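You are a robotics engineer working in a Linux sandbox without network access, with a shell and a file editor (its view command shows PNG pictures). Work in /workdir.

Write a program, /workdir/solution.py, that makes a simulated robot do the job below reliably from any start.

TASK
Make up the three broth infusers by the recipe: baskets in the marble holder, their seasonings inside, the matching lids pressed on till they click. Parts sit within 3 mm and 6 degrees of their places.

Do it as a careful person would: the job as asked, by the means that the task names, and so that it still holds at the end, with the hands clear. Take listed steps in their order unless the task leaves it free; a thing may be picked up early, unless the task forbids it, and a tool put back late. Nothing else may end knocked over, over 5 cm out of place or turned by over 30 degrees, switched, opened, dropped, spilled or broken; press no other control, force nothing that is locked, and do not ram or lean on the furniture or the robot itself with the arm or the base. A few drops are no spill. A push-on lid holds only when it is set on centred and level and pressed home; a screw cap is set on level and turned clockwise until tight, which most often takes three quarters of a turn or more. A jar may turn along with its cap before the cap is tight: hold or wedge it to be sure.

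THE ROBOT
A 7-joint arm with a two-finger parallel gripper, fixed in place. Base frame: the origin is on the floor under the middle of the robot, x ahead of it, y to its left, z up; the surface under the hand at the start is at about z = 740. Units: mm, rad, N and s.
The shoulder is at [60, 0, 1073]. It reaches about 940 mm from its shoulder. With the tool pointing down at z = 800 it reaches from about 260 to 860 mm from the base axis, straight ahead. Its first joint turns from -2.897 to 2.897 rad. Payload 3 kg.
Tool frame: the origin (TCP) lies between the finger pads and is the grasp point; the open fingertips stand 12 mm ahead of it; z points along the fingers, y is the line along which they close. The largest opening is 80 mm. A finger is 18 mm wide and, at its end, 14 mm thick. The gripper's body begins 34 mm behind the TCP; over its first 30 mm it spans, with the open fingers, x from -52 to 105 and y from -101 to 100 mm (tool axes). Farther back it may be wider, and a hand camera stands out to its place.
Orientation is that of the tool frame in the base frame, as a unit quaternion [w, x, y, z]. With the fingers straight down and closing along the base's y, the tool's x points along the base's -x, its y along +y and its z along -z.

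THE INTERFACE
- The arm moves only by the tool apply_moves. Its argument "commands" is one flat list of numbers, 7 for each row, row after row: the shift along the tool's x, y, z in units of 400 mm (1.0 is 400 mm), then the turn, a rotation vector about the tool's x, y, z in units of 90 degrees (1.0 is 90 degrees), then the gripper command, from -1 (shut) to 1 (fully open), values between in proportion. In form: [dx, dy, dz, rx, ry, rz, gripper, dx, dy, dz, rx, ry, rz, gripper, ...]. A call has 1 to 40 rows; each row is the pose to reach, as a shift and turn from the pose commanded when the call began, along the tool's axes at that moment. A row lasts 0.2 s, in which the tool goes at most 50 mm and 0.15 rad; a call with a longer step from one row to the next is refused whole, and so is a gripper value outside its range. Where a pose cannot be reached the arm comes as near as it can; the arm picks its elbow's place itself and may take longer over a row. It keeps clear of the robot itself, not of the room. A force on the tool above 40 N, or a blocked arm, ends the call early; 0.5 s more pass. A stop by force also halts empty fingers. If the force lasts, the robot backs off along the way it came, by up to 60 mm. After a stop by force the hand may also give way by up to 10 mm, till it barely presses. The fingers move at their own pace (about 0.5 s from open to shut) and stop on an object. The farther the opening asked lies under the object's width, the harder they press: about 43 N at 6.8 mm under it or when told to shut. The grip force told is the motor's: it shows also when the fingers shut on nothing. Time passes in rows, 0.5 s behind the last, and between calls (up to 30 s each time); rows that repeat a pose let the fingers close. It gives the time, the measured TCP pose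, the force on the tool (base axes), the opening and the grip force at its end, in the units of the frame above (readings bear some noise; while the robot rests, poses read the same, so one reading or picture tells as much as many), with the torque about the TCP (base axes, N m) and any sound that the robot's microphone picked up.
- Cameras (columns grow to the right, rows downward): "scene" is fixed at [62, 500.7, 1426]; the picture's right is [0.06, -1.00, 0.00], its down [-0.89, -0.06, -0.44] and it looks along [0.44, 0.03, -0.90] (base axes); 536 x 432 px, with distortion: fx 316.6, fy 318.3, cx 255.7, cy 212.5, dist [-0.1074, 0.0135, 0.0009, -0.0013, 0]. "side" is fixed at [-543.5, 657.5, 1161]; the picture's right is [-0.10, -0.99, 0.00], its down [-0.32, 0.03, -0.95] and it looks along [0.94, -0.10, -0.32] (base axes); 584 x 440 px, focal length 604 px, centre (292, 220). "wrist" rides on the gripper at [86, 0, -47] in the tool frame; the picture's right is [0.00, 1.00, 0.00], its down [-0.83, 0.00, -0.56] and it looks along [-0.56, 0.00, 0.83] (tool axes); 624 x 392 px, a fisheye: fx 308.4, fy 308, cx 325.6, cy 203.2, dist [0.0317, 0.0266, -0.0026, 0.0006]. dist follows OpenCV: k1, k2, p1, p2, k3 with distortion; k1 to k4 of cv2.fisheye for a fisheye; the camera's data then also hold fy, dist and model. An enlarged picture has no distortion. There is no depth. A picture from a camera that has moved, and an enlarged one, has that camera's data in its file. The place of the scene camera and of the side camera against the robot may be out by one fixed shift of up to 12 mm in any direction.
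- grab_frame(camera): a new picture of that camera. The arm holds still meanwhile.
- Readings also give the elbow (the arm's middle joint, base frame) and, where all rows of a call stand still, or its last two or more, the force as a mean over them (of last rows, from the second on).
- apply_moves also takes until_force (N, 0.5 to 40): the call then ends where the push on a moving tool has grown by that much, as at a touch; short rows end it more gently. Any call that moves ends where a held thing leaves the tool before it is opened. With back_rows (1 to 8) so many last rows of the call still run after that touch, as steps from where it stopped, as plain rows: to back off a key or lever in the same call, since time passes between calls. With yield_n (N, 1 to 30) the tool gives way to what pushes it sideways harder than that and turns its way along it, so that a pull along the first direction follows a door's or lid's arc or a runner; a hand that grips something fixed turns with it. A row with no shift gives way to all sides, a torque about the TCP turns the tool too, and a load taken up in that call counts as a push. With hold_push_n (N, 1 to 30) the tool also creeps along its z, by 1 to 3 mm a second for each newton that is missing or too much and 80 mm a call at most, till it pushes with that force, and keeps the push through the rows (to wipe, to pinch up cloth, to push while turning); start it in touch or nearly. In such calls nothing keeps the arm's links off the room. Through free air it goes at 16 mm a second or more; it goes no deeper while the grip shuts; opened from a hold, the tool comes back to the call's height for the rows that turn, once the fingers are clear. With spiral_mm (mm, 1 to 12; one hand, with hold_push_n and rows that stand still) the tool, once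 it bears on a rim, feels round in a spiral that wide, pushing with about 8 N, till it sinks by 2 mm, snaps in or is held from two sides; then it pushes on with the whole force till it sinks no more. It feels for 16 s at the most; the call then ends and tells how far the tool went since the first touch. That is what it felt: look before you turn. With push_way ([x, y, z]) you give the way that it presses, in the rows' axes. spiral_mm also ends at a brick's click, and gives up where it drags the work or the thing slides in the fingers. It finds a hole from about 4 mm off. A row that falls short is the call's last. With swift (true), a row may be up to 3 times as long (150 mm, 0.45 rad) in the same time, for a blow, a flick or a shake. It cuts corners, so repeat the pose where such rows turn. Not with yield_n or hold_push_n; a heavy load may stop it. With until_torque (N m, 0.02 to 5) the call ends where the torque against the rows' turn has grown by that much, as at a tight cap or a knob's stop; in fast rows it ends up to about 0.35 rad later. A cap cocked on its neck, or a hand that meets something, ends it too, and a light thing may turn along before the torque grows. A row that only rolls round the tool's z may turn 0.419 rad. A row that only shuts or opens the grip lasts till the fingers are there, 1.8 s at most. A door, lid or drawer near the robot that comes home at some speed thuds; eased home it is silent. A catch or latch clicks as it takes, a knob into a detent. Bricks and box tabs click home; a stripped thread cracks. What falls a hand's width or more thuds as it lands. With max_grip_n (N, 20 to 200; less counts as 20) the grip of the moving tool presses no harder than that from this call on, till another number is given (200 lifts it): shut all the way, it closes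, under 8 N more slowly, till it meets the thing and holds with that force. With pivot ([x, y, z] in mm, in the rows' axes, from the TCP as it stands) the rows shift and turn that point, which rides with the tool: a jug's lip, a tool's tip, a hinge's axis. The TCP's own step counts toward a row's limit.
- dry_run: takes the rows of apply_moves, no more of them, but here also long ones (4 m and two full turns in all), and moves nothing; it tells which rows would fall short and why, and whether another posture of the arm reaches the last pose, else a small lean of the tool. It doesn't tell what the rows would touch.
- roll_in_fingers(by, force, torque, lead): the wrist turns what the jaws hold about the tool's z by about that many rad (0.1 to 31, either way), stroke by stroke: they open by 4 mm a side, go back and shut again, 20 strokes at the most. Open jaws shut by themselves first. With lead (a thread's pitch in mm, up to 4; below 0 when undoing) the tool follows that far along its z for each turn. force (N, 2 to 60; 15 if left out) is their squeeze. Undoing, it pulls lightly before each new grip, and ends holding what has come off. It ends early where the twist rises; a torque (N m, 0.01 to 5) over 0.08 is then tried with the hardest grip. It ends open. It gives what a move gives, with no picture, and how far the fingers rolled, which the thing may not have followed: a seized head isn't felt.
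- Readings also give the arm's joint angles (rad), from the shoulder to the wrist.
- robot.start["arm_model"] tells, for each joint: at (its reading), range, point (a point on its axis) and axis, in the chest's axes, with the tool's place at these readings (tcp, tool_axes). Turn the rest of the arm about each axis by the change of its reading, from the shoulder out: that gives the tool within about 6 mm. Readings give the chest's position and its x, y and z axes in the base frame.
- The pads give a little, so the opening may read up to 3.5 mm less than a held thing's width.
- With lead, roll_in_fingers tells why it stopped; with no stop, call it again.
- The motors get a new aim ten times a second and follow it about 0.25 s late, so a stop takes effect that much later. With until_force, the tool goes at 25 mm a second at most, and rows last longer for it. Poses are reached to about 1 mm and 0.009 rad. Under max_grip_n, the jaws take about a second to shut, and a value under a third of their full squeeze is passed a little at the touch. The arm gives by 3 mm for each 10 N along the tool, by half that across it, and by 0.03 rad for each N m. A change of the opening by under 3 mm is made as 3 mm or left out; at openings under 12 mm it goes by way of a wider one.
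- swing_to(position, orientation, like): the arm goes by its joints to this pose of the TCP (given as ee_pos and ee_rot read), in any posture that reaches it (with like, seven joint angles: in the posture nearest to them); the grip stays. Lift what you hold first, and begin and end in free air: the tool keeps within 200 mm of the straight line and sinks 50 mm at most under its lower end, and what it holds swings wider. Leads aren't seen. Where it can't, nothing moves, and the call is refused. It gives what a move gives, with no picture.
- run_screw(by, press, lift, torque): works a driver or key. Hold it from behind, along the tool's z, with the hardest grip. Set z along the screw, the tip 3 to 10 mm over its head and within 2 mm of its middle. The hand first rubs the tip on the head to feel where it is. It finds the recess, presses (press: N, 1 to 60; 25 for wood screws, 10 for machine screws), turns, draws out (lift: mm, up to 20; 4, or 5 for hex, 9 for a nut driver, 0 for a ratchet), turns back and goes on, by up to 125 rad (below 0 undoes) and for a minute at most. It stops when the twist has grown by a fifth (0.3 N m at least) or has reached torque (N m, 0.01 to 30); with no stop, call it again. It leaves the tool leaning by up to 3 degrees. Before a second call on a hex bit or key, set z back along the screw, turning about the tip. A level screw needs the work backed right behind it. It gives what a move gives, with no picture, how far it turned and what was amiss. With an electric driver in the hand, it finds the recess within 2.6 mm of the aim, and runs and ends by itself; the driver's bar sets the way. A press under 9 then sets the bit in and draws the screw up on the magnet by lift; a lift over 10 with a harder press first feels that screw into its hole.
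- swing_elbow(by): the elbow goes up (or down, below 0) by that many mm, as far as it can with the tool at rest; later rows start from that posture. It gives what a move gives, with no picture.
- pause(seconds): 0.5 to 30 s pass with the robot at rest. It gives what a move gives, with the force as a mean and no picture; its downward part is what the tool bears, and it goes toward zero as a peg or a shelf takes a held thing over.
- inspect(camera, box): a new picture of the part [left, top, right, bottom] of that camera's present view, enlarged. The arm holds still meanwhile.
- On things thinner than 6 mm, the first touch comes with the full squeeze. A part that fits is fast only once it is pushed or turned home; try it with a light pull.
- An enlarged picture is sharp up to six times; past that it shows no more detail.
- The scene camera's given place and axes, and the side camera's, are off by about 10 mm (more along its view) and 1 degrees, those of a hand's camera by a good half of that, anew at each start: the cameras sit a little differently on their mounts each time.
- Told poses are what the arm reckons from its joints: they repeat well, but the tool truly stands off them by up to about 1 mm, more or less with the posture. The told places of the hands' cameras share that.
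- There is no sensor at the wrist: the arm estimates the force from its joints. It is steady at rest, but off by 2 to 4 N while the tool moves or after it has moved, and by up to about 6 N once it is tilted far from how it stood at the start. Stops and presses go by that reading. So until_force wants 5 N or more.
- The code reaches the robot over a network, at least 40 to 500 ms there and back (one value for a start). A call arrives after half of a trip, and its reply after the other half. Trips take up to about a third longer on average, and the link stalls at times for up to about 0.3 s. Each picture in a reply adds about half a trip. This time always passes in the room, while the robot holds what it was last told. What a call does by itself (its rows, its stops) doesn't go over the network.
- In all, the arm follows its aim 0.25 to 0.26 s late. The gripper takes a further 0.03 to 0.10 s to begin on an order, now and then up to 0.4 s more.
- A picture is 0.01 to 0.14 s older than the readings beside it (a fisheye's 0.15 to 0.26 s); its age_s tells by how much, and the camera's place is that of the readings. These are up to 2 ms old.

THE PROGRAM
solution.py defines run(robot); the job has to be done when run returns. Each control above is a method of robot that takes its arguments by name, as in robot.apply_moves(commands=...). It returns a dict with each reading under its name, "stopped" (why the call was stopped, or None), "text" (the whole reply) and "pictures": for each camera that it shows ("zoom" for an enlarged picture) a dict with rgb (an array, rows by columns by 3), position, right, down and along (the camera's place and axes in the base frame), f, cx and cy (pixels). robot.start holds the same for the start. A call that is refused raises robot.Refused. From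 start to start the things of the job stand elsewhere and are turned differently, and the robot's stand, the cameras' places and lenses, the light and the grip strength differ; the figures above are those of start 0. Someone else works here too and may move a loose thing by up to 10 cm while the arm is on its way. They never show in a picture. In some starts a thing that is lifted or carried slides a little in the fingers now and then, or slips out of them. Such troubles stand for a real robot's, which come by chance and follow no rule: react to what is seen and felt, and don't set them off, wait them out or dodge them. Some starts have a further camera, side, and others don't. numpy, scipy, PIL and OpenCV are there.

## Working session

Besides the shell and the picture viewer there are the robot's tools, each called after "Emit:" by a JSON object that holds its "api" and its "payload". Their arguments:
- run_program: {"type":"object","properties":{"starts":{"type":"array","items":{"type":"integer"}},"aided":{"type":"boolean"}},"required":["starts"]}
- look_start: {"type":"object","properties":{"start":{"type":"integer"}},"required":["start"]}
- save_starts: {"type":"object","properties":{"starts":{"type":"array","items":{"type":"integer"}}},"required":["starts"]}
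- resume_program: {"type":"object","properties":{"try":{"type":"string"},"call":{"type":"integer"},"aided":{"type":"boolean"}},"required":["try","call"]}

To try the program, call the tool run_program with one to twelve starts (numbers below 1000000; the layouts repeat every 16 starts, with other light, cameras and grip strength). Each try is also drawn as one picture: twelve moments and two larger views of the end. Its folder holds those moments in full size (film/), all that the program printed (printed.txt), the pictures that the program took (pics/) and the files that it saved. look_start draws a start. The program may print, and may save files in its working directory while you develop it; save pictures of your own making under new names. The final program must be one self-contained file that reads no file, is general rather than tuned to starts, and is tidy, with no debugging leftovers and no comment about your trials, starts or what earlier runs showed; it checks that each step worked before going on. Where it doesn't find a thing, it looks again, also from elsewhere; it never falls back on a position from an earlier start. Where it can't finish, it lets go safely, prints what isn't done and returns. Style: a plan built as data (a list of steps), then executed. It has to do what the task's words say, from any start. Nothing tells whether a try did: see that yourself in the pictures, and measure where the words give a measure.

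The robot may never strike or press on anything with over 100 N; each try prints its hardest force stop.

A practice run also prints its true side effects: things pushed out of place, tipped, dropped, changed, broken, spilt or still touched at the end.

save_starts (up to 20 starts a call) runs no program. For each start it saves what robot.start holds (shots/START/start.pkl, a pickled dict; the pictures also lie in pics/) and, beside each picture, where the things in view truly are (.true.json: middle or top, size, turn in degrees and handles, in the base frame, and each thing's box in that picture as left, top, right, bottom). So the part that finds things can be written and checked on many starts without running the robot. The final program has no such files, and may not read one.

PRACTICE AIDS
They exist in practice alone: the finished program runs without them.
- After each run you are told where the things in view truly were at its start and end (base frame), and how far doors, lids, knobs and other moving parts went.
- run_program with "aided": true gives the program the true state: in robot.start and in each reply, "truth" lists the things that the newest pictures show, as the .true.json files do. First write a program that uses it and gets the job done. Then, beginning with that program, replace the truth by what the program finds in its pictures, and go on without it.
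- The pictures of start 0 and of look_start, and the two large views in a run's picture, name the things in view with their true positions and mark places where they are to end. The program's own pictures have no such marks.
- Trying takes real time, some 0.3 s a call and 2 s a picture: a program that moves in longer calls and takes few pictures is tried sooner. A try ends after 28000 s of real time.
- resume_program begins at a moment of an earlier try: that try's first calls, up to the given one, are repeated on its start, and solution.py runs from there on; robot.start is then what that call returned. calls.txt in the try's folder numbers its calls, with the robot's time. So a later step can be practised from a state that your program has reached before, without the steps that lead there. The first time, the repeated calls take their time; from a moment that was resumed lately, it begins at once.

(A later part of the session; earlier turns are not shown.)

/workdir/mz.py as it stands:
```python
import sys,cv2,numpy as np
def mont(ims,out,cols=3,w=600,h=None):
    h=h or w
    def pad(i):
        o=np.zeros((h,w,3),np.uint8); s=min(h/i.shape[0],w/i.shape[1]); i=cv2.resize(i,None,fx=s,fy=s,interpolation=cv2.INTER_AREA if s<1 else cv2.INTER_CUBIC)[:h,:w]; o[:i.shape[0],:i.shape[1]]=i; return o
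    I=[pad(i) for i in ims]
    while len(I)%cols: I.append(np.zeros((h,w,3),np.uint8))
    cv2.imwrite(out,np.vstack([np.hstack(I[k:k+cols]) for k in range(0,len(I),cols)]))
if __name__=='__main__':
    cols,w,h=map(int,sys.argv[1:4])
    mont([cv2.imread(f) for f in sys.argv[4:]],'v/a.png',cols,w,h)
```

View /workdir/v/a.png

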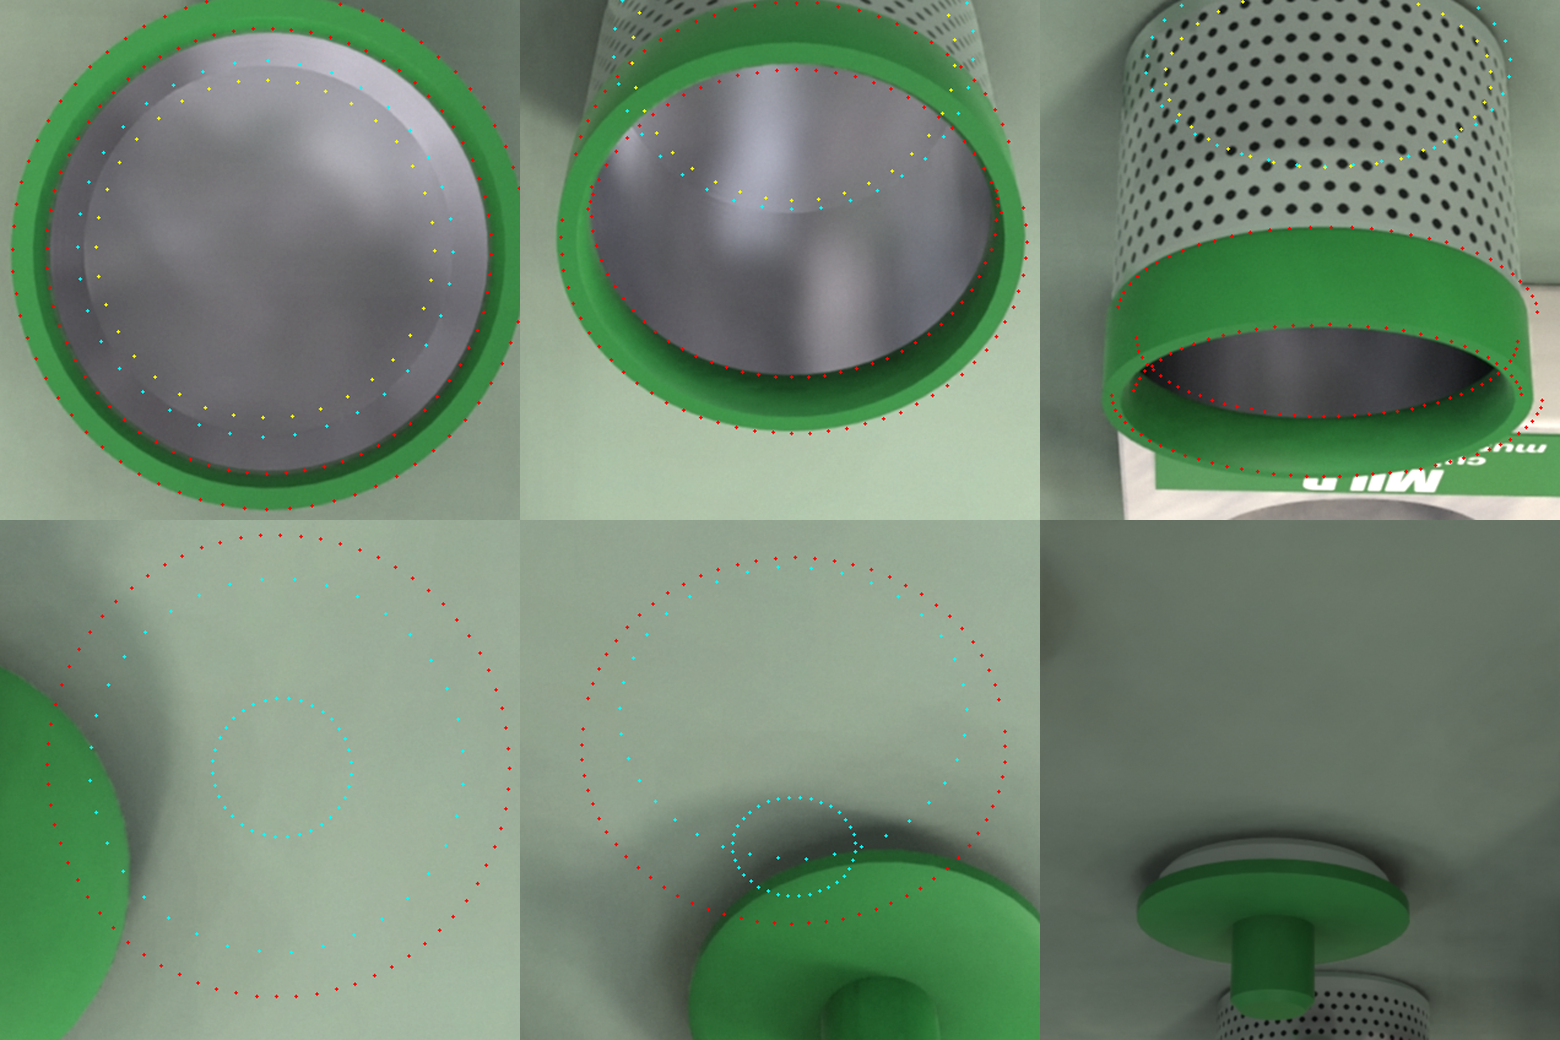

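```bash
cd /workdir; mkdir -p src
cat > src/10_geometry.py <<'E'
# ---------------------------------------------------------------- geometry

def unit(angle):
    return np.array([np.cos(angle), np.sin(angle)])


def wrap(angle):
    return (angle + np.pi) % (2 * np.pi) - np.pi


def azimuth(point):
    return np.arctan2(point[1] - SHOULDER[1], point[0] - SHOULDER[0])


def rotation(vector):
    return cv2.Rodrigues(np.asarray(vector, float))[0]


def up(height):
    return np.array([0.0, 0.0, height])


@dataclass
class Frame:
    """An upright frame: u runs to the right, v to the back, as seen from the robot."""
    origin: np.ndarray
    angle: float

    def world(self, local):
        return np.asarray(local, float) @ rotation(up(self.angle)).T + self.origin

    def local(self, world):
        return (np.asarray(world, float) - self.origin) @ rotation(up(self.angle))


@dataclass
class Pose:
    """A tool pose. yaw is the heading from the camera to the fingers and is not wrapped;
    lean is the level direction in which the fingers point, with the angle as its length."""
    at: np.ndarray
    yaw: float
    lean: np.ndarray = field(default_factory=lambda: np.zeros(2))

    @property
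    def axes(self):
        return rotation([self.lean[1], -self.lean[0], 0]) @ rotation(up(self.yaw)) @ np.diag([-1.0, 1.0, -1.0])

    @classmethod
    def of(cls, at, axes, near_yaw):
        level = axes[:2, 2]
        lean = level / max(np.linalg.norm(level), 1e-9) * np.arccos(np.clip(-axes[2, 2], -1, 1))
        upright = rotation([lean[1], -lean[0], 0]).T @ axes
        yaw = np.arctan2(-upright[1, 0], -upright[0, 0])
        return cls(np.array(at, float), near_yaw + wrap(yaw - near_yaw), lean)

    def shifted(self, by):
        return Pose(self.at + by, self.yaw, self.lean)

    def raised_to(self, z):
        return self.shifted(up(z - self.at[2]))

    def towards(self, other, share):
        return Pose(self.at + share * (other.at - self.at), self.yaw + share * (other.yaw - self.yaw),
                    self.lean + share * (other.lean - self.lean))

    def turn_to(self, other):
        return abs(other.yaw - self.yaw) + np.linalg.norm(other.lean - self.lean)

    def stretch(self):
        """How far the wrist has to stand from the shoulder."""
        finger = self.axes[:, 2]
        span = self.at - WRIST_BACK * finger - SHOULDER
        along = span @ finger
        return np.hypot(along, np.sqrt(span @ span - along ** 2) - WRIST_ASIDE)

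    def reachable(self):
        roll = self.yaw - azimuth(self.at)
        return STRETCH[0] < self.stretch() < STRETCH[1] and ROLL[0] < roll < ROLL[1]


E
cat > src/20_arm.py <<'E'
# ---------------------------------------------------------------- the arm

class Trouble(Exception):
    """A step did not go as planned."""


class Arm:
    """Moves the tool through absolute poses and keeps the last readings."""

    def __init__(self, robot):
        self.robot = robot
        self.reply = robot.start
        self.jaws = OPEN
        self.aim = Pose(np.zeros(3), 0.0)
        self.aim = self.pose

    @property
    def pose(self):
        w, x, y, z = self.reply["ee_rot"]
        return Pose.of(self.reply["ee_pos"], Rotation.from_quat([x, y, z, w]).as_matrix(), self.aim.yaw)

    @property
    def opening(self):
        return self.reply["opening"]

    @property
    def force(self):
        return np.array(self.reply["wrist_force"], float)

    def send(self, rows, **options):
        """One call. Returns whether it ran to its end."""
        axes, commands = self.aim.axes, []
        for row in rows:
            turn = Rotation.from_matrix(axes.T @ row.axes).as_rotvec()
            commands += [*((row.at - self.aim.at) @ axes / 400), *(turn / (np.pi / 2)), self.jaws / 40 - 1]
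        self.reply = self.robot.apply_moves(commands=[float(value) for value in commands], **options)
        self.aim = rows[-1]
        if self.reply["stopped"] or "out of reach" in self.reply["text"]:
            self.aim = self.pose
            return False
        return True

    def move(self, *goals, jaws=None, step=45.0, settle=0, **options):
        """Goes through the goals in straight lines. Returns whether it arrived."""
        self.jaws = self.jaws if jaws is None else float(np.clip(jaws, 0, OPEN))
        rows, last = [], self.aim
        for goal in goals:
            count = int(np.ceil(max(np.linalg.norm(goal.at - last.at) / step, last.turn_to(goal) / 0.14, 1)))
            rows += [last.towards(goal, (k + 1) / count) for k in range(count)]
            last = goal
        rows += [last] * settle
        while rows:
            count = next((k for k, row in enumerate(rows[:40]) if self.aim.turn_to(row) > 2.9), 40)
            if not self.send(rows[:count], **options):
                return False
            rows = rows[count:]
        return True


E
cat > src/00_head.py <<'E'
import itertools
from dataclasses import dataclass, field

import cv2
import numpy as np
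from scipy.ndimage import gaussian_filter1d
from scipy.optimize import least_squares
from scipy.spatial.transform import Rotation

SHOULDER = np.array([60.0, 0.0, 1073.0])
WRIST_BACK, WRIST_ASIDE = 207.0, 88.0
STRETCH = (290.0, 716.0)
ROLL = (-1.8, 3.5)
OPEN = 80.0
CAMERA_AT = np.array([85.8, 0.0, -47.6])
CAMERA_AXES = np.array([[0.0, -0.8277, -0.5612], [1.0, 0.0, 0.0], [0.0, -0.5612, 0.8277]])
TABLE = 740.0
HOLDER_TOP = TABLE + 30
WELL_U = {"yellow": -92.0, "red": 0.0, "green": 92.0}
LABEL_V, LABEL_HALF = -54.0, np.array([42.8, 17.25, 0.0])


E
cat > src/30_view.py <<'E'
# ---------------------------------------------------------------- pictures

class View:
    """A picture of the hand camera. mount corrects the told camera pose (mm, then 1/300 rad)."""

    def __init__(self, picture, mount):
        self.picture = picture
        self.rgb = picture["rgb"]
        left, _, right = np.linalg.svd(np.stack([picture["right"], picture["down"], picture["along"]], 1))
        self.told_axes, self.told_at = left @ right, np.array(picture["position"], float)
        self.correct(mount)

    def correct(self, mount):
        self.axes = self.told_axes @ rotation(mount[3:] / 300)
        self.at = self.told_at + self.told_axes @ mount[:3]

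    def project(self, points):
        lens, seen = self.picture, (points - self.at) @ self.axes
        if lens.get("model") == "fisheye":
            off = np.hypot(seen[..., 0], seen[..., 1]) + 1e-9
            angle = np.minimum(np.arctan2(off, seen[..., 2]), 1.5)
            scale = angle * np.polyval([*lens["dist"][::-1], 1], angle ** 2) / off
        else:
            scale = 1 / np.maximum(seen[..., 2], 1e-3)
        return np.stack([lens["cx"] + lens["f"] * seen[..., 0] * scale,
                         lens["cy"] + lens.get("fy", lens["f"]) * seen[..., 1] * scale], -1)

    def sample(self, pixels):
        """Colours at a 2-d array of pixels; NaN outside the picture."""
        pixels = np.clip(pixels, -1e4, 1e4).astype(np.float32)
        return cv2.remap(self.rgb.astype(np.float32), pixels[..., 0], pixels[..., 1], cv2.INTER_LINEAR,
                         borderValue=(np.nan,) * 3)

    def plan(self, frame, half, cell):
        """The picture laid out on the level plane of a frame: the cells' places and colours."""
        u, v = np.meshgrid(np.arange(-half[0], half[0] + 0.01, cell), np.arange(-half[1], half[1] + 0.01, cell))
        places = frame.world(np.stack([u, v, 0 * u], -1))
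        return places, self.sample(self.project(places))


def tint(rgb, colour):
    """About 1 on plastic of that colour, in light or shade, and 0 or less elsewhere."""
    r, g, b = np.moveaxis(rgb, -1, 0)
    if colour == "red":
        lead = 2.2 * (r - g - np.abs(g - b))
    elif colour == "yellow":
        lead = 3.2 * (np.minimum(0.85 * r, 1.15 * g) - b)
    else:
        lead = 4.0 * (g - 1.15 * np.maximum(r, 0.8 * b))
    return lead / (r + g + b + 20)


def disc(radius):
    size = 2 * int(round(radius)) + 1
    return cv2.getStructuringElement(cv2.MORPH_ELLIPSE, (size, size))


def blobs(mask, least, most):
    """Masks of the connected patches whose number of cells lies between the two limits."""
    count, labels, stats, _ = cv2.connectedComponentsWithStats(mask.astype(np.uint8))
    return [labels == k for k in range(1, count) if least <= stats[k, cv2.CC_STAT_AREA] <= most]


def spot_holder(view):
    """The holder's rough frame, from its three labels in a row."""
    places, colours = view.plan(Frame(np.array([*view.at[:2], HOLDER_TOP]), 0.0), (750, 750), 3.0)
    middles = []
    for colour in WELL_U:
        mask = cv2.morphologyEx((tint(colours, colour) > 0.4).astype(np.uint8), cv2.MORPH_CLOSE, disc(3))
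        middles.append([places[blob].mean(0) for blob in blobs(mask, 1500 / 9, 4500 / 9)])
    best, least = None, 30.0
    for left, middle, right in itertools.product(*middles):
        misfit = abs(np.linalg.norm(right - left) - 184) + np.linalg.norm(left + right - 2 * middle)
        if misfit < least:
            labels = Frame(middle, np.arctan2(*(right - left)[1::-1]))
            best, least = Frame(labels.world([0, -LABEL_V, 0]), labels.angle), misfit
    return best


def camera_pose(target, yaw, tilt, distance):
    """The tool pose whose camera looks straight at the target from that distance."""
    pose = Pose(np.zeros(3), yaw, tilt * unit(yaw))
    return pose.shifted(target - pose.axes @ (CAMERA_AT + distance * CAMERA_AXES[:, 2]))


E
cat > dev_survey.py <<'E'
import pickle
def run(robot):
    arm=Arm(robot); log=[]; mount=np.zeros(6)
    def shot(tag,box=None):
        r=robot.grab_frame(camera='wrist') if box is None else robot.inspect(camera='wrist',box=box)
        p=list(r['pictures'].values())[0]; log.append(dict(tag=tag,pic=p,reply={k:v for k,v in arm.reply.items() if k not in('pictures','text')},aim=(arm.aim.at,arm.aim.yaw,arm.aim.lean))); return View(p,mount)
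    def go(p,settle=3):
        if not p.reachable(): open('unreach.txt','a').write(f'{p} {p.stretch()}\n'); return False
        if not arm.move(p,settle=settle): print('stop',arm.reply['text'][:200])
        return True
    def survey(az): return Pose(np.r_[SHOULDER[:2]+430*unit(az),1080],az)
    az=azimuth(arm.aim.at)
    for d in (0,-0.6,0.6):
        go(survey(az+d)); H=spot_holder(shot('s0'))
        if H: break
    go(survey(azimuth(H.origin))); H=spot_holder(shot('s1'))
    back=H.angle+np.pi/2; mid=H.world([0,-35,0]); Z=[185,63,465,343]
    for i,(rel,tilt,d) in enumerate([(-1.3,0,300),(0,0,300),(0,-0.35,270),(1.3,0,300),(2.2,-0.3,300),(3.0,-0.45,300)]):
        if go(camera_pose(mid,back+rel,tilt,d)): shot(f'c{i}',Z); shot(f'c{i}f')
    for tag,loc,tilt,d in (('pr',[270,-130,-30],-0.4,360),('pf',[270,30,-30],-0.59,330),('bd',[-260,-60,-18],-0.55,320)):
        t=H.world(loc)
        for k in range(8):
            p=camera_pose(t,azimuth(t)+np.pi,tilt,d)
            if p.reachable(): break
            t=t-np.r_[unit(azimuth(t))*15,0]
        if go(p): shot(tag); shot(tag+'z',[165,43,485,363])
    t=H.world([-260,-60,-18]); go(camera_pose(t,azimuth(t),0,340)); shot('bn'); shot('bnz',[175,53,475,353])
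    pickle.dump(log,open('log.pkl','wb'))
E
cat src/*.py dev_survey.py > solution.py; python3 - <<'E'
exec(open('/workdir/solution.py').read())
import pickle
for s in range(16):
    d=pickle.load(open(f'/workdir/shots/{s}/start.pkl','rb')); H=spot_holder(View(d['pictures']['wrist'],np.zeros(6))); print(s,H and (H.origin.round()[:2].tolist(),round(H.angle,2).item()),end='; ')
E
```

```text
0 None; 1 None; 2 None; 3 None; 4 None; 5 None; 6 ([431.0, 588.0], -0.79); 7 ([436.0, 592.0], -0.8); 8 None; 9 None; 10 None; 11 None; 12 None; 13 ([436.0, 597.0], -0.79); 14 None; 15 None; 
```

Emit:
{"api": "run_program", "payload": {"starts": [1,2,3,4,5,6,7,8,9,10,11,12]}}

```text
start 1: the program crashed; ended at 9 s after 6 calls; force stops 0; side effects: none; picture: runs/006_start1/film.png
truly, at the start (base frame, mm): yellow infuser basket middle [722.0, -82.0, 767.0], turned -88.0 degrees; bouillon cube middle [769.0, 485.0, 759.0], turned -104.0 degrees; ginger chunk middle [713.0, 422.0, 760.0], turned -91.0 degrees; lime chunk middle [657.0, 358.0, 761.0], turned -78.0 degrees; spring onion chunk middle [589.0, 474.0, 760.0], turned -65.0 degrees; red infuser basket middle [896.0, -90.0, 767.0], turned -75.0 degrees; bouillon cube middle [772.0, 425.0, 759.0], turned -102.0 degrees; small peeled clove middle [649.0, 478.0, 760.0], turned -89.0 degrees; lemongrass chunk middle [597.0, 354.0, 759.0], turned -76.0 degrees; red cherry pepper middle [716.0, 362.0, 760.0], turned -63.0 degrees; green infuser basket middle [545.0, -81.0, 767.0], turned -114.0 degrees; bouillon cube middle [776.0, 365.0, 759.0], turned -100.0 degrees; carrot chunk middle [653.0, 418.0, 759.0], turned -87.0 degrees; mushroom cap middle [593.0, 414.0, 760.0], turned -74.0 degrees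; small shallot middle [709.0, 481.0, 760.0], turned -111.0 degrees; yellow infuser lid middle [838.0, -185.0, 755.0], turned -111.0 degrees
truly, at the end (base frame, mm): yellow infuser basket middle [722.0, -82.0, 767.0], turned -88.0 degrees; bouillon cube middle [769.0, 485.0, 759.0], turned -104.0 degrees; ginger chunk middle [713.0, 422.0, 760.0], turned -91.0 degrees; lime chunk middle [657.0, 358.0, 761.0], turned -78.0 degrees; spring onion chunk middle [589.0, 474.0, 760.0], turned -65.0 degrees; red infuser basket middle [896.0, -90.0, 767.0], turned -75.0 degrees; bouillon cube middle [772.0, 425.0, 759.0], turned -102.0 degrees; small peeled clove middle [649.0, 478.0, 760.0], turned -89.0 degrees; lemongrass chunk middle [597.0, 354.0, 759.0], turned -76.0 degrees; red cherry pepper middle [716.0, 362.0, 760.0], turned -63.0 degrees; green infuser basket middle [545.0, -81.0, 767.0], turned -114.0 degrees; bouillon cube middle [776.0, 365.0, 759.0], turned -100.0 degrees; carrot chunk middle [653.0, 418.0, 759.0], turned -87.0 degrees; mushroom cap middle [593.0, 414.0, 760.0], turned -74.0 degrees; small shallot middle [709.0, 481.0, 760.0], turned -111.0 degrees; yellow infuser lid middle [838.0, -185.0, 755.0], turned -111.0 degrees
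Traceback (most recent call last):
  File "solution.py", line 262, in run
    go(survey(azimuth(H.origin))); H=spot_holder(shot('s1'))
                      ^^^^^^^^
AttributeError: 'NoneType' object has no attribute 'origin'

start 2: the program ran to its end; ended at 43 s after 37 calls; force stops 0; side effects: none; picture: runs/006_start2/film.png
truly, at the start (base frame, mm): yellow infuser basket middle [723.0, -107.0, 767.0], turned -96.0 degrees; bouillon cube middle [765.0, 444.0, 759.0], turned -120.0 degrees; ginger chunk middle [694.0, 398.0, 760.0], turned -107.0 degrees; lime chunk middle [623.0, 351.0, 761.0], turned -94.0 degrees; spring onion chunk middle [589.0, 481.0, 760.0], turned -81.0 degrees; red infuser basket middle [917.0, -81.0, 767.0], turned -112.0 degrees; bouillon cube middle [752.0, 385.0, 759.0], turned -118.0 degrees; small peeled clove middle [647.0, 468.0, 760.0], turned -105.0 degrees; lemongrass chunk middle [564.0, 364.0, 759.0], turned -92.0 degrees; red cherry pepper middle [681.0, 339.0, 760.0], turned -79.0 degrees; green infuser basket middle [528.0, -55.0, 767.0], turned -95.0 degrees; bouillon cube middle [740.0, 326.0, 759.0], turned -116.0 degrees; carrot chunk middle [635.0, 410.0, 759.0], turned -103.0 degrees; mushroom cap middle [576.0, 422.0, 760.0], turned -90.0 degrees; small shallot middle [706.0, 456.0, 760.0], turned -127.0 degrees; yellow infuser lid middle [888.0, -169.0, 755.0], turned -87.0 degrees
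truly, at the end (base frame, mm): yellow infuser basket middle [723.0, -107.0, 767.0], turned -96.0 degrees; bouillon cube middle [765.0, 444.0, 759.0], turned -120.0 degrees; ginger chunk middle [694.0, 398.0, 760.0], turned -107.0 degrees; lime chunk middle [623.0, 351.0, 761.0], turned -94.0 degrees; spring onion chunk middle [589.0, 481.0, 760.0], turned -81.0 degrees; red infuser basket middle [917.0, -81.0, 767.0], turned -112.0 degrees; bouillon cube middle [752.0, 385.0, 759.0], turned -118.0 degrees; small peeled clove middle [647.0, 468.0, 760.0], turned -105.0 degrees; lemongrass chunk middle [564.0, 364.0, 759.0], turned -92.0 degrees; red cherry pepper middle [681.0, 339.0, 760.0], turned -79.0 degrees; green infuser basket middle [528.0, -55.0, 767.0], turned -95.0 degrees; bouillon cube middle [740.0, 326.0, 759.0], turned -116.0 degrees; carrot chunk middle [635.0, 410.0, 759.0], turned -103.0 degrees; mushroom cap middle [576.0, 422.0, 760.0], turned -90.0 degrees; small shallot middle [706.0, 456.0, 760.0], turned -127.0 degrees; yellow infuser lid middle [888.0, -169.0, 755.0], turned -87.0 degrees

start 3: the program ran to its end; ended at 46 s after 35 calls; force stops 0; side effects: none; picture: runs/006_start3/film.png
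truly, at the start (base frame, mm): yellow infuser basket middle [578.0, 454.0, 767.0], turned -47.0 degrees; bouillon cube middle [221.0, 836.0, 759.0], turned -69.0 degrees; ginger chunk middle [212.0, 752.0, 760.0], turned -56.0 degrees; lime chunk middle [203.0, 667.0, 761.0], turned -43.0 degrees; spring onion chunk middle [81.0, 723.0, 760.0], turned -30.0 degrees; red infuser basket middle [654.0, 502.0, 767.0], turned -58.0 degrees; bouillon cube middle [259.0, 789.0, 759.0], turned -67.0 degrees; small peeled clove middle [128.0, 761.0, 760.0], turned -54.0 degrees; lemongrass chunk middle [156.0, 630.0, 759.0], turned -41.0 degrees; red cherry pepper middle [249.0, 704.0, 760.0], turned -28.0 degrees; green infuser basket middle [410.0, 317.0, 767.0], turned -21.0 degrees; bouillon cube middle [296.0, 742.0, 759.0], turned -65.0 degrees; carrot chunk middle [165.0, 714.0, 759.0], turned -52.0 degrees; mushroom cap middle [118.0, 676.0, 760.0], turned -39.0 degrees; small shallot middle [174.0, 798.0, 760.0], turned -76.0 degrees; yellow infuser lid middle [756.0, 463.0, 755.0], turned -26.0 degrees
truly, at the end (base frame, mm): yellow infuser basket middle [578.0, 454.0, 767.0], turned -47.0 degrees; bouillon cube middle [221.0, 836.0, 759.0], turned -69.0 degrees; ginger chunk middle [212.0, 752.0, 760.0], turned -56.0 degrees; lime chunk middle [203.0, 667.0, 761.0], turned -43.0 degrees; spring onion chunk middle [81.0, 723.0, 760.0], turned -30.0 degrees; red infuser basket middle [654.0, 502.0, 767.0], turned -58.0 degrees; bouillon cube middle [259.0, 789.0, 759.0], turned -67.0 degrees; small peeled clove middle [128.0, 761.0, 760.0], turned -54.0 degrees; lemongrass chunk middle [156.0, 630.0, 759.0], turned -41.0 degrees; red cherry pepper middle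 [249.0, 704.0, 760.0], turned -28.0 degrees; green infuser basket middle [410.0, 317.0, 767.0], turned -21.0 degrees; bouillon cube middle [296.0, 742.0, 759.0], turned -65.0 degrees; carrot chunk middle [165.0, 714.0, 759.0], turned -52.0 degrees; mushroom cap middle [118.0, 676.0, 760.0], turned -39.0 degrees; small shallot middle [174.0, 798.0, 760.0], turned -76.0 degrees; yellow infuser lid middle [756.0, 463.0, 755.0], turned -26.0 degrees

start 4: the program ran to its end; ended at 46 s after 37 calls; force stops 0; side effects: none; picture: runs/006_start4/film.png
truly, at the start (base frame, mm): yellow infuser basket middle [586.0, 431.0, 767.0], turned -38.0 degrees; bouillon cube middle [240.0, 855.0, 759.0], turned -73.0 degrees; ginger chunk middle [225.0, 772.0, 760.0], turned -60.0 degrees; lime chunk middle [211.0, 688.0, 761.0], turned -47.0 degrees; spring onion chunk middle [93.0, 752.0, 760.0], turned -34.0 degrees; red infuser basket middle [638.0, 498.0, 767.0], turned -32.0 degrees; bouillon cube middle [275.0, 806.0, 759.0], turned -71.0 degrees; small peeled clove middle [142.0, 786.0, 760.0], turned -58.0 degrees; lemongrass chunk middle [162.0, 654.0, 759.0], turned -45.0 degrees; red cherry pepper middle [260.0, 723.0, 760.0], turned -32.0 degrees; green infuser basket middle [448.0, 330.0, 767.0], turned -23.0 degrees; bouillon cube middle [309.0, 757.0, 759.0], turned -69.0 degrees; carrot chunk middle [176.0, 737.0, 759.0], turned -56.0 degrees; mushroom cap middle [127.0, 703.0, 760.0], turned -43.0 degrees; small shallot middle [191.0, 821.0, 760.0], turned -80.0 degrees; yellow infuser lid middle [764.0, 447.0, 755.0], turned -31.0 degrees
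truly, at the end (base frame, mm): yellow infuser basket middle [586.0, 431.0, 767.0], turned -38.0 degrees; bouillon cube middle [240.0, 855.0, 759.0], turned -73.0 degrees; ginger chunk middle [225.0, 772.0, 760.0], turned -60.0 degrees; lime chunk middle [211.0, 688.0, 761.0], turned -47.0 degrees; spring onion chunk middle [93.0, 752.0, 760.0], turned -34.0 degrees; red infuser basket middle [638.0, 498.0, 767.0], turned -32.0 degrees; bouillon cube middle [275.0, 806.0, 759.0], turned -71.0 degrees; small peeled clove middle [142.0, 786.0, 760.0], turned -58.0 degrees; lemongrass chunk middle [162.0, 654.0, 759.0], turned -45.0 degrees; red cherry pepper middle [260.0, 723.0, 760.0], turned -32.0 degrees; green infuser basket middle [448.0, 330.0, 767.0], turned -23.0 degrees; bouillon cube middle [309.0, 757.0, 759.0], turned -69.0 degrees; carrot chunk middle [176.0, 737.0, 759.0], turned -56.0 degrees; mushroom cap middle [127.0, 703.0, 760.0], turned -43.0 degrees; small shallot middle [191.0, 821.0, 760.0], turned -80.0 degrees; yellow infuser lid middle [764.0, 447.0, 755.0], turned -31.0 degrees

start 5: the program crashed; ended at 11 s after 6 calls; force stops 0; side effects: none; picture: runs/006_start5/film.png
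truly, at the start (base frame, mm): yellow infuser basket middle [561.0, 446.0, 767.0], turned -43.0 degrees; bouillon cube middle [186.0, 835.0, 759.0], turned -59.0 degrees; ginger chunk middle [192.0, 750.0, 760.0], turned -46.0 degrees; lime chunk middle [198.0, 666.0, 761.0], turned -33.0 degrees; spring onion chunk middle [68.0, 699.0, 760.0], turned -20.0 degrees; red infuser basket middle [651.0, 503.0, 767.0], turned -19.0 degrees; bouillon cube middle [231.0, 796.0, 759.0], turned -57.0 degrees; small peeled clove middle [108.0, 744.0, 760.0], turned -44.0 degrees; lemongrass chunk middle [159.0, 620.0, 759.0], turned -31.0 degrees; red cherry pepper middle [238.0, 711.0, 760.0], turned -18.0 degrees; green infuser basket middle [454.0, 385.0, 767.0], turned -16.0 degrees; bouillon cube middle [277.0, 756.0, 759.0], turned -55.0 degrees; carrot chunk middle [153.0, 705.0, 759.0], turned -42.0 degrees; mushroom cap middle [114.0, 660.0, 760.0], turned -29.0 degrees; small shallot middle [147.0, 789.0, 760.0], turned -66.0 degrees; yellow infuser lid middle [775.0, 513.0, 755.0], turned -64.0 degrees
truly, at the end (base frame, mm): yellow infuser basket middle [561.0, 446.0, 767.0], turned -43.0 degrees; bouillon cube middle [186.0, 835.0, 759.0], turned -59.0 degrees; ginger chunk middle [192.0, 750.0, 760.0], turned -46.0 degrees; lime chunk middle [198.0, 666.0, 761.0], turned -33.0 degrees; spring onion chunk middle [68.0, 699.0, 760.0], turned -20.0 degrees; red infuser basket middle [651.0, 503.0, 767.0], turned -19.0 degrees; bouillon cube middle [231.0, 796.0, 759.0], turned -57.0 degrees; small peeled clove middle [108.0, 744.0, 760.0], turned -44.0 degrees; lemongrass chunk middle [159.0, 620.0, 759.0], turned -31.0 degrees; red cherry pepper middle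 [238.0, 711.0, 760.0], turned -18.0 degrees; green infuser basket middle [454.0, 385.0, 767.0], turned -16.0 degrees; bouillon cube middle [277.0, 756.0, 759.0], turned -55.0 degrees; carrot chunk middle [153.0, 705.0, 759.0], turned -42.0 degrees; mushroom cap middle [114.0, 660.0, 760.0], turned -29.0 degrees; small shallot middle [147.0, 789.0, 760.0], turned -66.0 degrees; yellow infuser lid middle [775.0, 513.0, 755.0], turned -64.0 degrees
Traceback (most recent call last):
  File "solution.py", line 262, in run
    go(survey(azimuth(H.origin))); H=spot_holder(shot('s1'))
                      ^^^^^^^^
AttributeError: 'NoneType' object has no attribute 'origin'

start 6: the program ran to its end; ended at 42 s after 35 calls; force stops 0; side effects: none; picture: runs/006_start6/film.png
truly, at the start (base frame, mm): yellow infuser basket middle [581.0, 429.0, 767.0], turned -56.0 degrees; bouillon cube middle [222.0, 834.0, 759.0], turned -64.0 degrees; ginger chunk middle [221.0, 749.0, 760.0], turned -51.0 degrees; lime chunk middle [220.0, 664.0, 761.0], turned -38.0 degrees; spring onion chunk middle [93.0, 709.0, 760.0], turned -25.0 degrees; red infuser basket middle [660.0, 528.0, 767.0], turned -35.0 degrees; bouillon cube middle [264.0, 791.0, 759.0], turned -62.0 degrees; small peeled clove middle [136.0, 751.0, 760.0], turned -49.0 degrees; lemongrass chunk middle [176.0, 623.0, 759.0], turned -36.0 degrees; red cherry pepper middle [263.0, 706.0, 760.0], turned -23.0 degrees; green infuser basket middle [383.0, 414.0, 767.0], turned -50.0 degrees; bouillon cube middle [306.0, 748.0, 759.0], turned -60.0 degrees; carrot chunk middle [178.0, 707.0, 759.0], turned -47.0 degrees; mushroom cap middle [135.0, 666.0, 760.0], turned -34.0 degrees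; small shallot middle [179.0, 792.0, 760.0], turned -71.0 degrees; yellow infuser lid middle [768.0, 494.0, 755.0], turned -35.0 degrees
truly, at the end (base frame, mm): yellow infuser basket middle [581.0, 429.0, 767.0], turned -56.0 degrees; bouillon cube middle [222.0, 834.0, 759.0], turned -64.0 degrees; ginger chunk middle [221.0, 749.0, 760.0], turned -51.0 degrees; lime chunk middle [220.0, 664.0, 761.0], turned -38.0 degrees; spring onion chunk middle [93.0, 709.0, 760.0], turned -25.0 degrees; red infuser basket middle [660.0, 528.0, 767.0], turned -35.0 degrees; bouillon cube middle [264.0, 791.0, 759.0], turned -62.0 degrees; small peeled clove middle [136.0, 751.0, 760.0], turned -49.0 degrees; lemongrass chunk middle [176.0, 623.0, 759.0], turned -36.0 degrees; red cherry pepper middle [263.0, 706.0, 760.0], turned -23.0 degrees; green infuser basket middle [383.0, 414.0, 767.0], turned -50.0 degrees; bouillon cube middle [306.0, 748.0, 759.0], turned -60.0 degrees; carrot chunk middle [178.0, 707.0, 759.0], turned -47.0 degrees; mushroom cap middle [135.0, 666.0, 760.0], turned -34.0 degrees; small shallot middle [179.0, 792.0, 760.0], turned -71.0 degrees; yellow infuser lid middle [768.0, 494.0, 755.0], turned -35.0 degrees

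start 7: the program crashed; ended at 9 s after 6 calls; force stops 0; side effects: none; picture: runs/006_start7/film.png
truly, at the start (base frame, mm): yellow infuser basket middle [585.0, 428.0, 767.0], turned -44.0 degrees; bouillon cube middle [221.0, 829.0, 759.0], turned -69.0 degrees; ginger chunk middle [212.0, 745.0, 760.0], turned -56.0 degrees; lime chunk middle [204.0, 660.0, 761.0], turned -43.0 degrees; spring onion chunk middle [81.0, 715.0, 760.0], turned -30.0 degrees; red infuser basket middle [681.0, 537.0, 767.0], turned -35.0 degrees; bouillon cube middle [259.0, 782.0, 759.0], turned -67.0 degrees; small peeled clove middle [128.0, 753.0, 760.0], turned -54.0 degrees; lemongrass chunk middle [157.0, 622.0, 759.0], turned -41.0 degrees; red cherry pepper middle [250.0, 698.0, 760.0], turned -28.0 degrees; green infuser basket middle [433.0, 318.0, 767.0], turned -39.0 degrees; bouillon cube middle [297.0, 736.0, 759.0], turned -65.0 degrees; carrot chunk middle [166.0, 706.0, 759.0], turned -52.0 degrees; mushroom cap middle [119.0, 669.0, 760.0], turned -39.0 degrees; small shallot middle [174.0, 791.0, 760.0], turned -76.0 degrees; yellow infuser lid middle [739.0, 471.0, 755.0], turned -42.0 degrees
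truly, at the end (base frame, mm): yellow infuser basket middle [585.0, 428.0, 767.0], turned -44.0 degrees; bouillon cube middle [221.0, 829.0, 759.0], turned -69.0 degrees; ginger chunk middle [212.0, 745.0, 760.0], turned -56.0 degrees; lime chunk middle [204.0, 660.0, 761.0], turned -43.0 degrees; spring onion chunk middle [81.0, 715.0, 760.0], turned -30.0 degrees; red infuser basket middle [681.0, 537.0, 767.0], turned -35.0 degrees; bouillon cube middle [259.0, 782.0, 759.0], turned -67.0 degrees; small peeled clove middle [128.0, 753.0, 760.0], turned -54.0 degrees; lemongrass chunk middle [157.0, 622.0, 759.0], turned -41.0 degrees; red cherry pepper middle [250.0, 698.0, 760.0], turned -28.0 degrees; green infuser basket middle [433.0, 318.0, 767.0], turned -39.0 degrees; bouillon cube middle [297.0, 736.0, 759.0], turned -65.0 degrees; carrot chunk middle [166.0, 706.0, 759.0], turned -52.0 degrees; mushroom cap middle [119.0, 669.0, 760.0], turned -39.0 degrees; small shallot middle [174.0, 791.0, 760.0], turned -76.0 degrees; yellow infuser lid middle [739.0, 471.0, 755.0], turned -42.0 degrees
Traceback (most recent call last):
  File "solution.py", line 262, in run
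    go(survey(azimuth(H.origin))); H=spot_holder(shot('s1'))
                      ^^^^^^^^
AttributeError: 'NoneType' object has no attribute 'origin'

start 8: the program crashed; ended at 13 s after 6 calls; force stops 0; side effects: none; picture: runs/006_start8/film.png
truly, at the start (base frame, mm): yellow infuser basket middle [584.0, 434.0, 767.0], turned -51.0 degrees; bouillon cube middle [212.0, 840.0, 759.0], turned -59.0 degrees; ginger chunk middle [217.0, 756.0, 760.0], turned -46.0 degrees; lime chunk middle [223.0, 671.0, 761.0], turned -33.0 degrees; spring onion chunk middle [93.0, 705.0, 760.0], turned -20.0 degrees; red infuser basket middle [695.0, 565.0, 767.0], turned -41.0 degrees; bouillon cube middle [257.0, 800.0, 759.0], turned -57.0 degrees; small peeled clove middle [133.0, 750.0, 760.0], turned -44.0 degrees; lemongrass chunk middle [183.0, 626.0, 759.0], turned -31.0 degrees; red cherry pepper middle [262.0, 716.0, 760.0], turned -18.0 degrees; green infuser basket middle [369.0, 379.0, 767.0], turned -49.0 degrees; bouillon cube middle [302.0, 761.0, 759.0], turned -55.0 degrees; carrot chunk middle [178.0, 710.0, 759.0], turned -42.0 degrees; mushroom cap middle [138.0, 665.0, 760.0], turned -29.0 degrees; small shallot middle [172.0, 795.0, 760.0], turned -66.0 degrees; yellow infuser lid middle [756.0, 434.0, 755.0], turned -14.0 degrees
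truly, at the end (base frame, mm): yellow infuser basket middle [584.0, 434.0, 767.0], turned -51.0 degrees; bouillon cube middle [212.0, 840.0, 759.0], turned -59.0 degrees; ginger chunk middle [217.0, 756.0, 760.0], turned -46.0 degrees; lime chunk middle [223.0, 671.0, 761.0], turned -33.0 degrees; spring onion chunk middle [93.0, 705.0, 760.0], turned -20.0 degrees; red infuser basket middle [695.0, 565.0, 767.0], turned -41.0 degrees; bouillon cube middle [257.0, 800.0, 759.0], turned -57.0 degrees; small peeled clove middle [133.0, 750.0, 760.0], turned -44.0 degrees; lemongrass chunk middle [183.0, 626.0, 759.0], turned -31.0 degrees; red cherry pepper middle [262.0, 716.0, 760.0], turned -18.0 degrees; green infuser basket middle [369.0, 379.0, 767.0], turned -49.0 degrees; bouillon cube middle [302.0, 761.0, 759.0], turned -55.0 degrees; carrot chunk middle [178.0, 710.0, 759.0], turned -42.0 degrees; mushroom cap middle [138.0, 665.0, 760.0], turned -29.0 degrees; small shallot middle [172.0, 795.0, 760.0], turned -66.0 degrees; yellow infuser lid middle [756.0, 434.0, 755.0], turned -14.0 degrees
stop time: 12.1
ee_pos: [-112.7, 337.3, 1080.0]
ee_rot: [0.0, 0.845, -0.534, -0.001]
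wrist_force: [-0.6, -1.4, -0.4]
torque: [0.12, -0.16, -0.02]
opening: 80.0
grasp_force: 0.0
joint angles: [2.772, -0.674
Traceback (most recent call last):
  File "solution.py", line 262, in run
    go(survey(azimuth(H.origin))); H=spot_holder(shot('s1'))
                      ^^^^^^^^
AttributeError: 'NoneType' object has no attribute 'origin'

start 9: the program ran to its end; ended at 45 s after 37 calls; force stops 0; side effects: none; picture: runs/006_start9/film.png
truly, at the start (base frame, mm): yellow infuser basket middle [580.0, 448.0, 767.0], turned -51.0 degrees; bouillon cube middle [204.0, 835.0, 759.0], turned -64.0 degrees; ginger chunk middle [203.0, 750.0, 760.0], turned -51.0 degrees; lime chunk middle [202.0, 665.0, 761.0], turned -38.0 degrees; spring onion chunk middle [75.0, 709.0, 760.0], turned -25.0 degrees; red infuser basket middle [623.0, 592.0, 767.0], turned -17.0 degrees; bouillon cube middle [246.0, 792.0, 759.0], turned -62.0 degrees; small peeled clove middle [118.0, 751.0, 760.0], turned -49.0 degrees; lemongrass chunk middle [159.0, 623.0, 759.0], turned -36.0 degrees; red cherry pepper middle [245.0, 707.0, 760.0], turned -23.0 degrees; green infuser basket middle [447.0, 313.0, 767.0], turned -10.0 degrees; bouillon cube middle [288.0, 749.0, 759.0], turned -60.0 degrees; carrot chunk middle [160.0, 708.0, 759.0], turned -47.0 degrees; mushroom cap middle [117.0, 666.0, 760.0], turned -34.0 degrees; small shallot middle [161.0, 793.0, 760.0], turned -71.0 degrees; yellow infuser lid middle [714.0, 466.0, 755.0], turned -74.0 degrees
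truly, at the end (base frame, mm): yellow infuser basket middle [580.0, 448.0, 767.0], turned -51.0 degrees; bouillon cube middle [204.0, 835.0, 759.0], turned -64.0 degrees; ginger chunk middle [203.0, 750.0, 760.0], turned -51.0 degrees; lime chunk middle [202.0, 665.0, 761.0], turned -38.0 degrees; spring onion chunk middle [75.0, 709.0, 760.0], turned -25.0 degrees; red infuser basket middle [623.0, 592.0, 767.0], turned -17.0 degrees; bouillon cube middle [246.0, 792.0, 759.0], turned -62.0 degrees; small peeled clove middle [118.0, 751.0, 760.0], turned -49.0 degrees; lemongrass chunk middle [159.0, 623.0, 759.0], turned -36.0 degrees; red cherry pepper middle [245.0, 707.0, 760.0], turned -23.0 degrees; green infuser basket middle [447.0, 313.0, 767.0], turned -10.0 degrees; bouillon cube middle [288.0, 749.0, 759.0], turned -60.0 degrees; carrot chunk middle [160.0, 708.0, 759.0], turned -47.0 degrees; mushroom cap middle [117.0, 666.0, 760.0], turned -34.0 degrees; small shallot middle [161.0, 793.0, 760.0], turned -71.0 degrees; yellow infuser lid middle [714.0, 466.0, 755.0], turned -74.0 degrees

start 10: the program ran to its end; ended at 43 s after 35 calls; force stops 0; side effects: none; picture: runs/006_start10/film.png
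truly, at the start (base frame, mm): yellow infuser basket middle [581.0, 457.0, 767.0], turned -50.0 degrees; bouillon cube middle [182.0, 838.0, 759.0], turned -59.0 degrees; ginger chunk middle [187.0, 753.0, 760.0], turned -46.0 degrees; lime chunk middle [192.0, 668.0, 761.0], turned -33.0 degrees; spring onion chunk middle [63.0, 702.0, 760.0], turned -20.0 degrees; red infuser basket middle [668.0, 590.0, 767.0], turned -25.0 degrees; bouillon cube middle [227.0, 798.0, 759.0], turned -57.0 degrees; small peeled clove middle [102.0, 747.0, 760.0], turned -44.0 degrees; lemongrass chunk middle [153.0, 623.0, 759.0], turned -31.0 degrees; red cherry pepper middle [232.0, 713.0, 760.0], turned -18.0 degrees; green infuser basket middle [406.0, 433.0, 767.0], turned -16.0 degrees; bouillon cube middle [272.0, 758.0, 759.0], turned -55.0 degrees; carrot chunk middle [147.0, 708.0, 759.0], turned -42.0 degrees; mushroom cap middle [108.0, 663.0, 760.0], turned -29.0 degrees; small shallot middle [142.0, 793.0, 760.0], turned -66.0 degrees; yellow infuser lid middle [712.0, 432.0, 755.0], turned -57.0 degrees
truly, at the end (base frame, mm): yellow infuser basket middle [581.0, 457.0, 767.0], turned -50.0 degrees; bouillon cube middle [182.0, 838.0, 759.0], turned -59.0 degrees; ginger chunk middle [187.0, 753.0, 760.0], turned -46.0 degrees; lime chunk middle [192.0, 668.0, 761.0], turned -33.0 degrees; spring onion chunk middle [63.0, 702.0, 760.0], turned -20.0 degrees; red infuser basket middle [668.0, 590.0, 767.0], turned -25.0 degrees; bouillon cube middle [227.0, 798.0, 759.0], turned -57.0 degrees; small peeled clove middle [102.0, 747.0, 760.0], turned -44.0 degrees; lemongrass chunk middle [153.0, 623.0, 759.0], turned -31.0 degrees; red cherry pepper middle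 [232.0, 713.0, 760.0], turned -18.0 degrees; green infuser basket middle [406.0, 433.0, 767.0], turned -16.0 degrees; bouillon cube middle [272.0, 758.0, 759.0], turned -55.0 degrees; carrot chunk middle [147.0, 708.0, 759.0], turned -42.0 degrees; mushroom cap middle [108.0, 663.0, 760.0], turned -29.0 degrees; small shallot middle [142.0, 793.0, 760.0], turned -66.0 degrees; yellow infuser lid middle [712.0, 432.0, 755.0], turned -57.0 degrees

start 11: the program crashed; ended at 12 s after 6 calls; force stops 0; side effects: none; picture: runs/006_start11/film.png
truly, at the start (base frame, mm): yellow infuser basket middle [575.0, 439.0, 767.0], turned -27.0 degrees; bouillon cube middle [130.0, 827.0, 759.0], turned -46.0 degrees; ginger chunk middle [155.0, 746.0, 760.0], turned -33.0 degrees; lime chunk middle [180.0, 665.0, 761.0], turned -20.0 degrees; spring onion chunk middle [45.0, 668.0, 760.0], turned -7.0 degrees; red infuser basket middle [673.0, 613.0, 767.0], turned -27.0 degrees; bouillon cube middle [183.0, 799.0, 759.0], turned -44.0 degrees; small peeled clove middle [74.0, 721.0, 760.0], turned -31.0 degrees; lemongrass chunk middle [151.0, 612.0, 759.0], turned -18.0 degrees; red cherry pepper middle [208.0, 718.0, 760.0], turned -5.0 degrees; green infuser basket middle [430.0, 389.0, 767.0], turned -28.0 degrees; bouillon cube middle [236.0, 770.0, 759.0], turned -42.0 degrees; carrot chunk middle [127.0, 693.0, 759.0], turned -29.0 degrees; mushroom cap middle [98.0, 640.0, 760.0], turned -16.0 degrees; small shallot middle [102.0, 774.0, 760.0], turned -53.0 degrees; yellow infuser lid middle [749.0, 475.0, 755.0], turned -29.0 degrees
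truly, at the end (base frame, mm): yellow infuser basket middle [575.0, 439.0, 767.0], turned -27.0 degrees; bouillon cube middle [130.0, 827.0, 759.0], turned -46.0 degrees; ginger chunk middle [155.0, 746.0, 760.0], turned -33.0 degrees; lime chunk middle [180.0, 665.0, 761.0], turned -20.0 degrees; spring onion chunk middle [45.0, 668.0, 760.0], turned -7.0 degrees; red infuser basket middle [673.0, 613.0, 767.0], turned -27.0 degrees; bouillon cube middle [183.0, 799.0, 759.0], turned -44.0 degrees; small peeled clove middle [74.0, 721.0, 760.0], turned -31.0 degrees; lemongrass chunk middle [151.0, 612.0, 759.0], turned -18.0 degrees; red cherry pepper middle [208.0, 718.0, 760.0], turned -5.0 degrees; green infuser basket middle [430.0, 389.0, 767.0], turned -28.0 degrees; bouillon cube middle [236.0, 770.0, 759.0], turned -42.0 degrees; carrot chunk middle [127.0, 693.0, 759.0], turned -29.0 degrees; mushroom cap middle [98.0, 640.0, 760.0], turned -16.0 degrees; small shallot middle [102.0, 774.0, 760.0], turned -53.0 degrees; yellow infuser lid middle [749.0, 475.0, 755.0], turned -29.0 degrees
Traceback (most recent call last):
  File "solution.py", line 262, in run
    go(survey(azimuth(H.origin))); H=spot_holder(shot('s1'))
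                      ^^^^^^^^
AttributeError: 'NoneType' object has no attribute 'origin'

start 12: the program crashed; ended at 9 s after 6 calls; force stops 0; side effects: none; picture: runs/006_start12/film.png
truly, at the start (base frame, mm): yellow infuser basket middle [566.0, 451.0, 767.0], turned -43.0 degrees; bouillon cube middle [163.0, 839.0, 759.0], turned -59.0 degrees; ginger chunk middle [170.0, 755.0, 760.0], turned -46.0 degrees; lime chunk middle [176.0, 670.0, 761.0], turned -33.0 degrees; spring onion chunk middle [46.0, 703.0, 760.0], turned -20.0 degrees; red infuser basket middle [703.0, 563.0, 767.0], turned -51.0 degrees; bouillon cube middle [209.0, 800.0, 759.0], turned -57.0 degrees; small peeled clove middle [85.0, 748.0, 760.0], turned -44.0 degrees; lemongrass chunk middle [137.0, 624.0, 759.0], turned -31.0 degrees; red cherry pepper middle [215.0, 715.0, 760.0], turned -18.0 degrees; green infuser basket middle [458.0, 362.0, 767.0], turned -62.0 degrees; bouillon cube middle [254.0, 761.0, 759.0], turned -55.0 degrees; carrot chunk middle [130.0, 709.0, 759.0], turned -42.0 degrees; mushroom cap middle [91.0, 663.0, 760.0], turned -29.0 degrees; small shallot middle [124.0, 793.0, 760.0], turned -66.0 degrees; yellow infuser lid middle [763.0, 468.0, 755.0], turned -12.0 degrees
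truly, at the end (base frame, mm): yellow infuser basket middle [566.0, 451.0, 767.0], turned -43.0 degrees; bouillon cube middle [163.0, 839.0, 759.0], turned -59.0 degrees; ginger chunk middle [170.0, 755.0, 760.0], turned -46.0 degrees; lime chunk middle [176.0, 670.0, 761.0], turned -33.0 degrees; spring onion chunk middle [46.0, 703.0, 760.0], turned -20.0 degrees; red infuser basket middle [703.0, 563.0, 767.0], turned -51.0 degrees; bouillon cube middle [209.0, 800.0, 759.0], turned -57.0 degrees; small peeled clove middle [85.0, 748.0, 760.0], turned -44.0 degrees; lemongrass chunk middle [137.0, 624.0, 759.0], turned -31.0 degrees; red cherry pepper middle [215.0, 715.0, 760.0], turned -18.0 degrees; green infuser basket middle [458.0, 362.0, 767.0], turned -62.0 degrees; bouillon cube middle [254.0, 761.0, 759.0], turned -55.0 degrees; carrot chunk middle [130.0, 709.0, 759.0], turned -42.0 degrees; mushroom cap middle [91.0, 663.0, 760.0], turned -29.0 degrees; small shallot middle [124.0, 793.0, 760.0], turned -66.0 degrees; yellow infuser lid middle [763.0, 468.0, 755.0], turned -12.0 degrees
Traceback (most recent call last):
  File "solution.py", line 262, in run
    go(survey(azimuth(H.origin))); H=spot_holder(shot('s1'))
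                      ^^^^^^^^
AttributeError: 'NoneType' object has no attribute 'origin'
```

```bash
cd /workdir
cat > dv.py <<'E'
import glob,json,pickle
for f in sorted(glob.glob('/workdir/src/*.py')): exec(compile(open(f).read(),f,'exec'))
from mz import mont
np.set_printoptions(precision=2,suppress=True,linewidth=170)
def loadpic(f):
    p=json.load(open(f[:-4]+'.json')); p={k:(np.array(v) if isinstance(v,list) else v) for k,v in p.items()}; p['rgb']=cv2.imread(f)[...,::-1].copy(); return p
def u8(c,g=1.0): return np.clip(np.nan_to_num(c)*g,0,255).astype('u1')[...,::-1].copy()
def truth(s): return json.load(open(f'/workdir/shots/{s%16}/pics/000_scene.true.json'))['things']
E
cat > t1.py <<'E'
from dv import *
ims=[]
for s in (1,5,7,12):
    v=View(loadpic(sorted(glob.glob(f'runs/006_start{s}/pics/*wrist.png'))[1]),np.zeros(6))
    c=np.array([700,130,770.] if s==1 else [430,590,770.])
    P,C=v.plan(Frame(c,0),(190,190),1.0)
    ims+=[u8(C,1.3),u8(np.stack([tint(C,k) for k in('red','green','yellow')],-1),200)]
mont(ims,'v/a.png',4,381,381)
E
python3 t1.py
```

```text
(no output)
```

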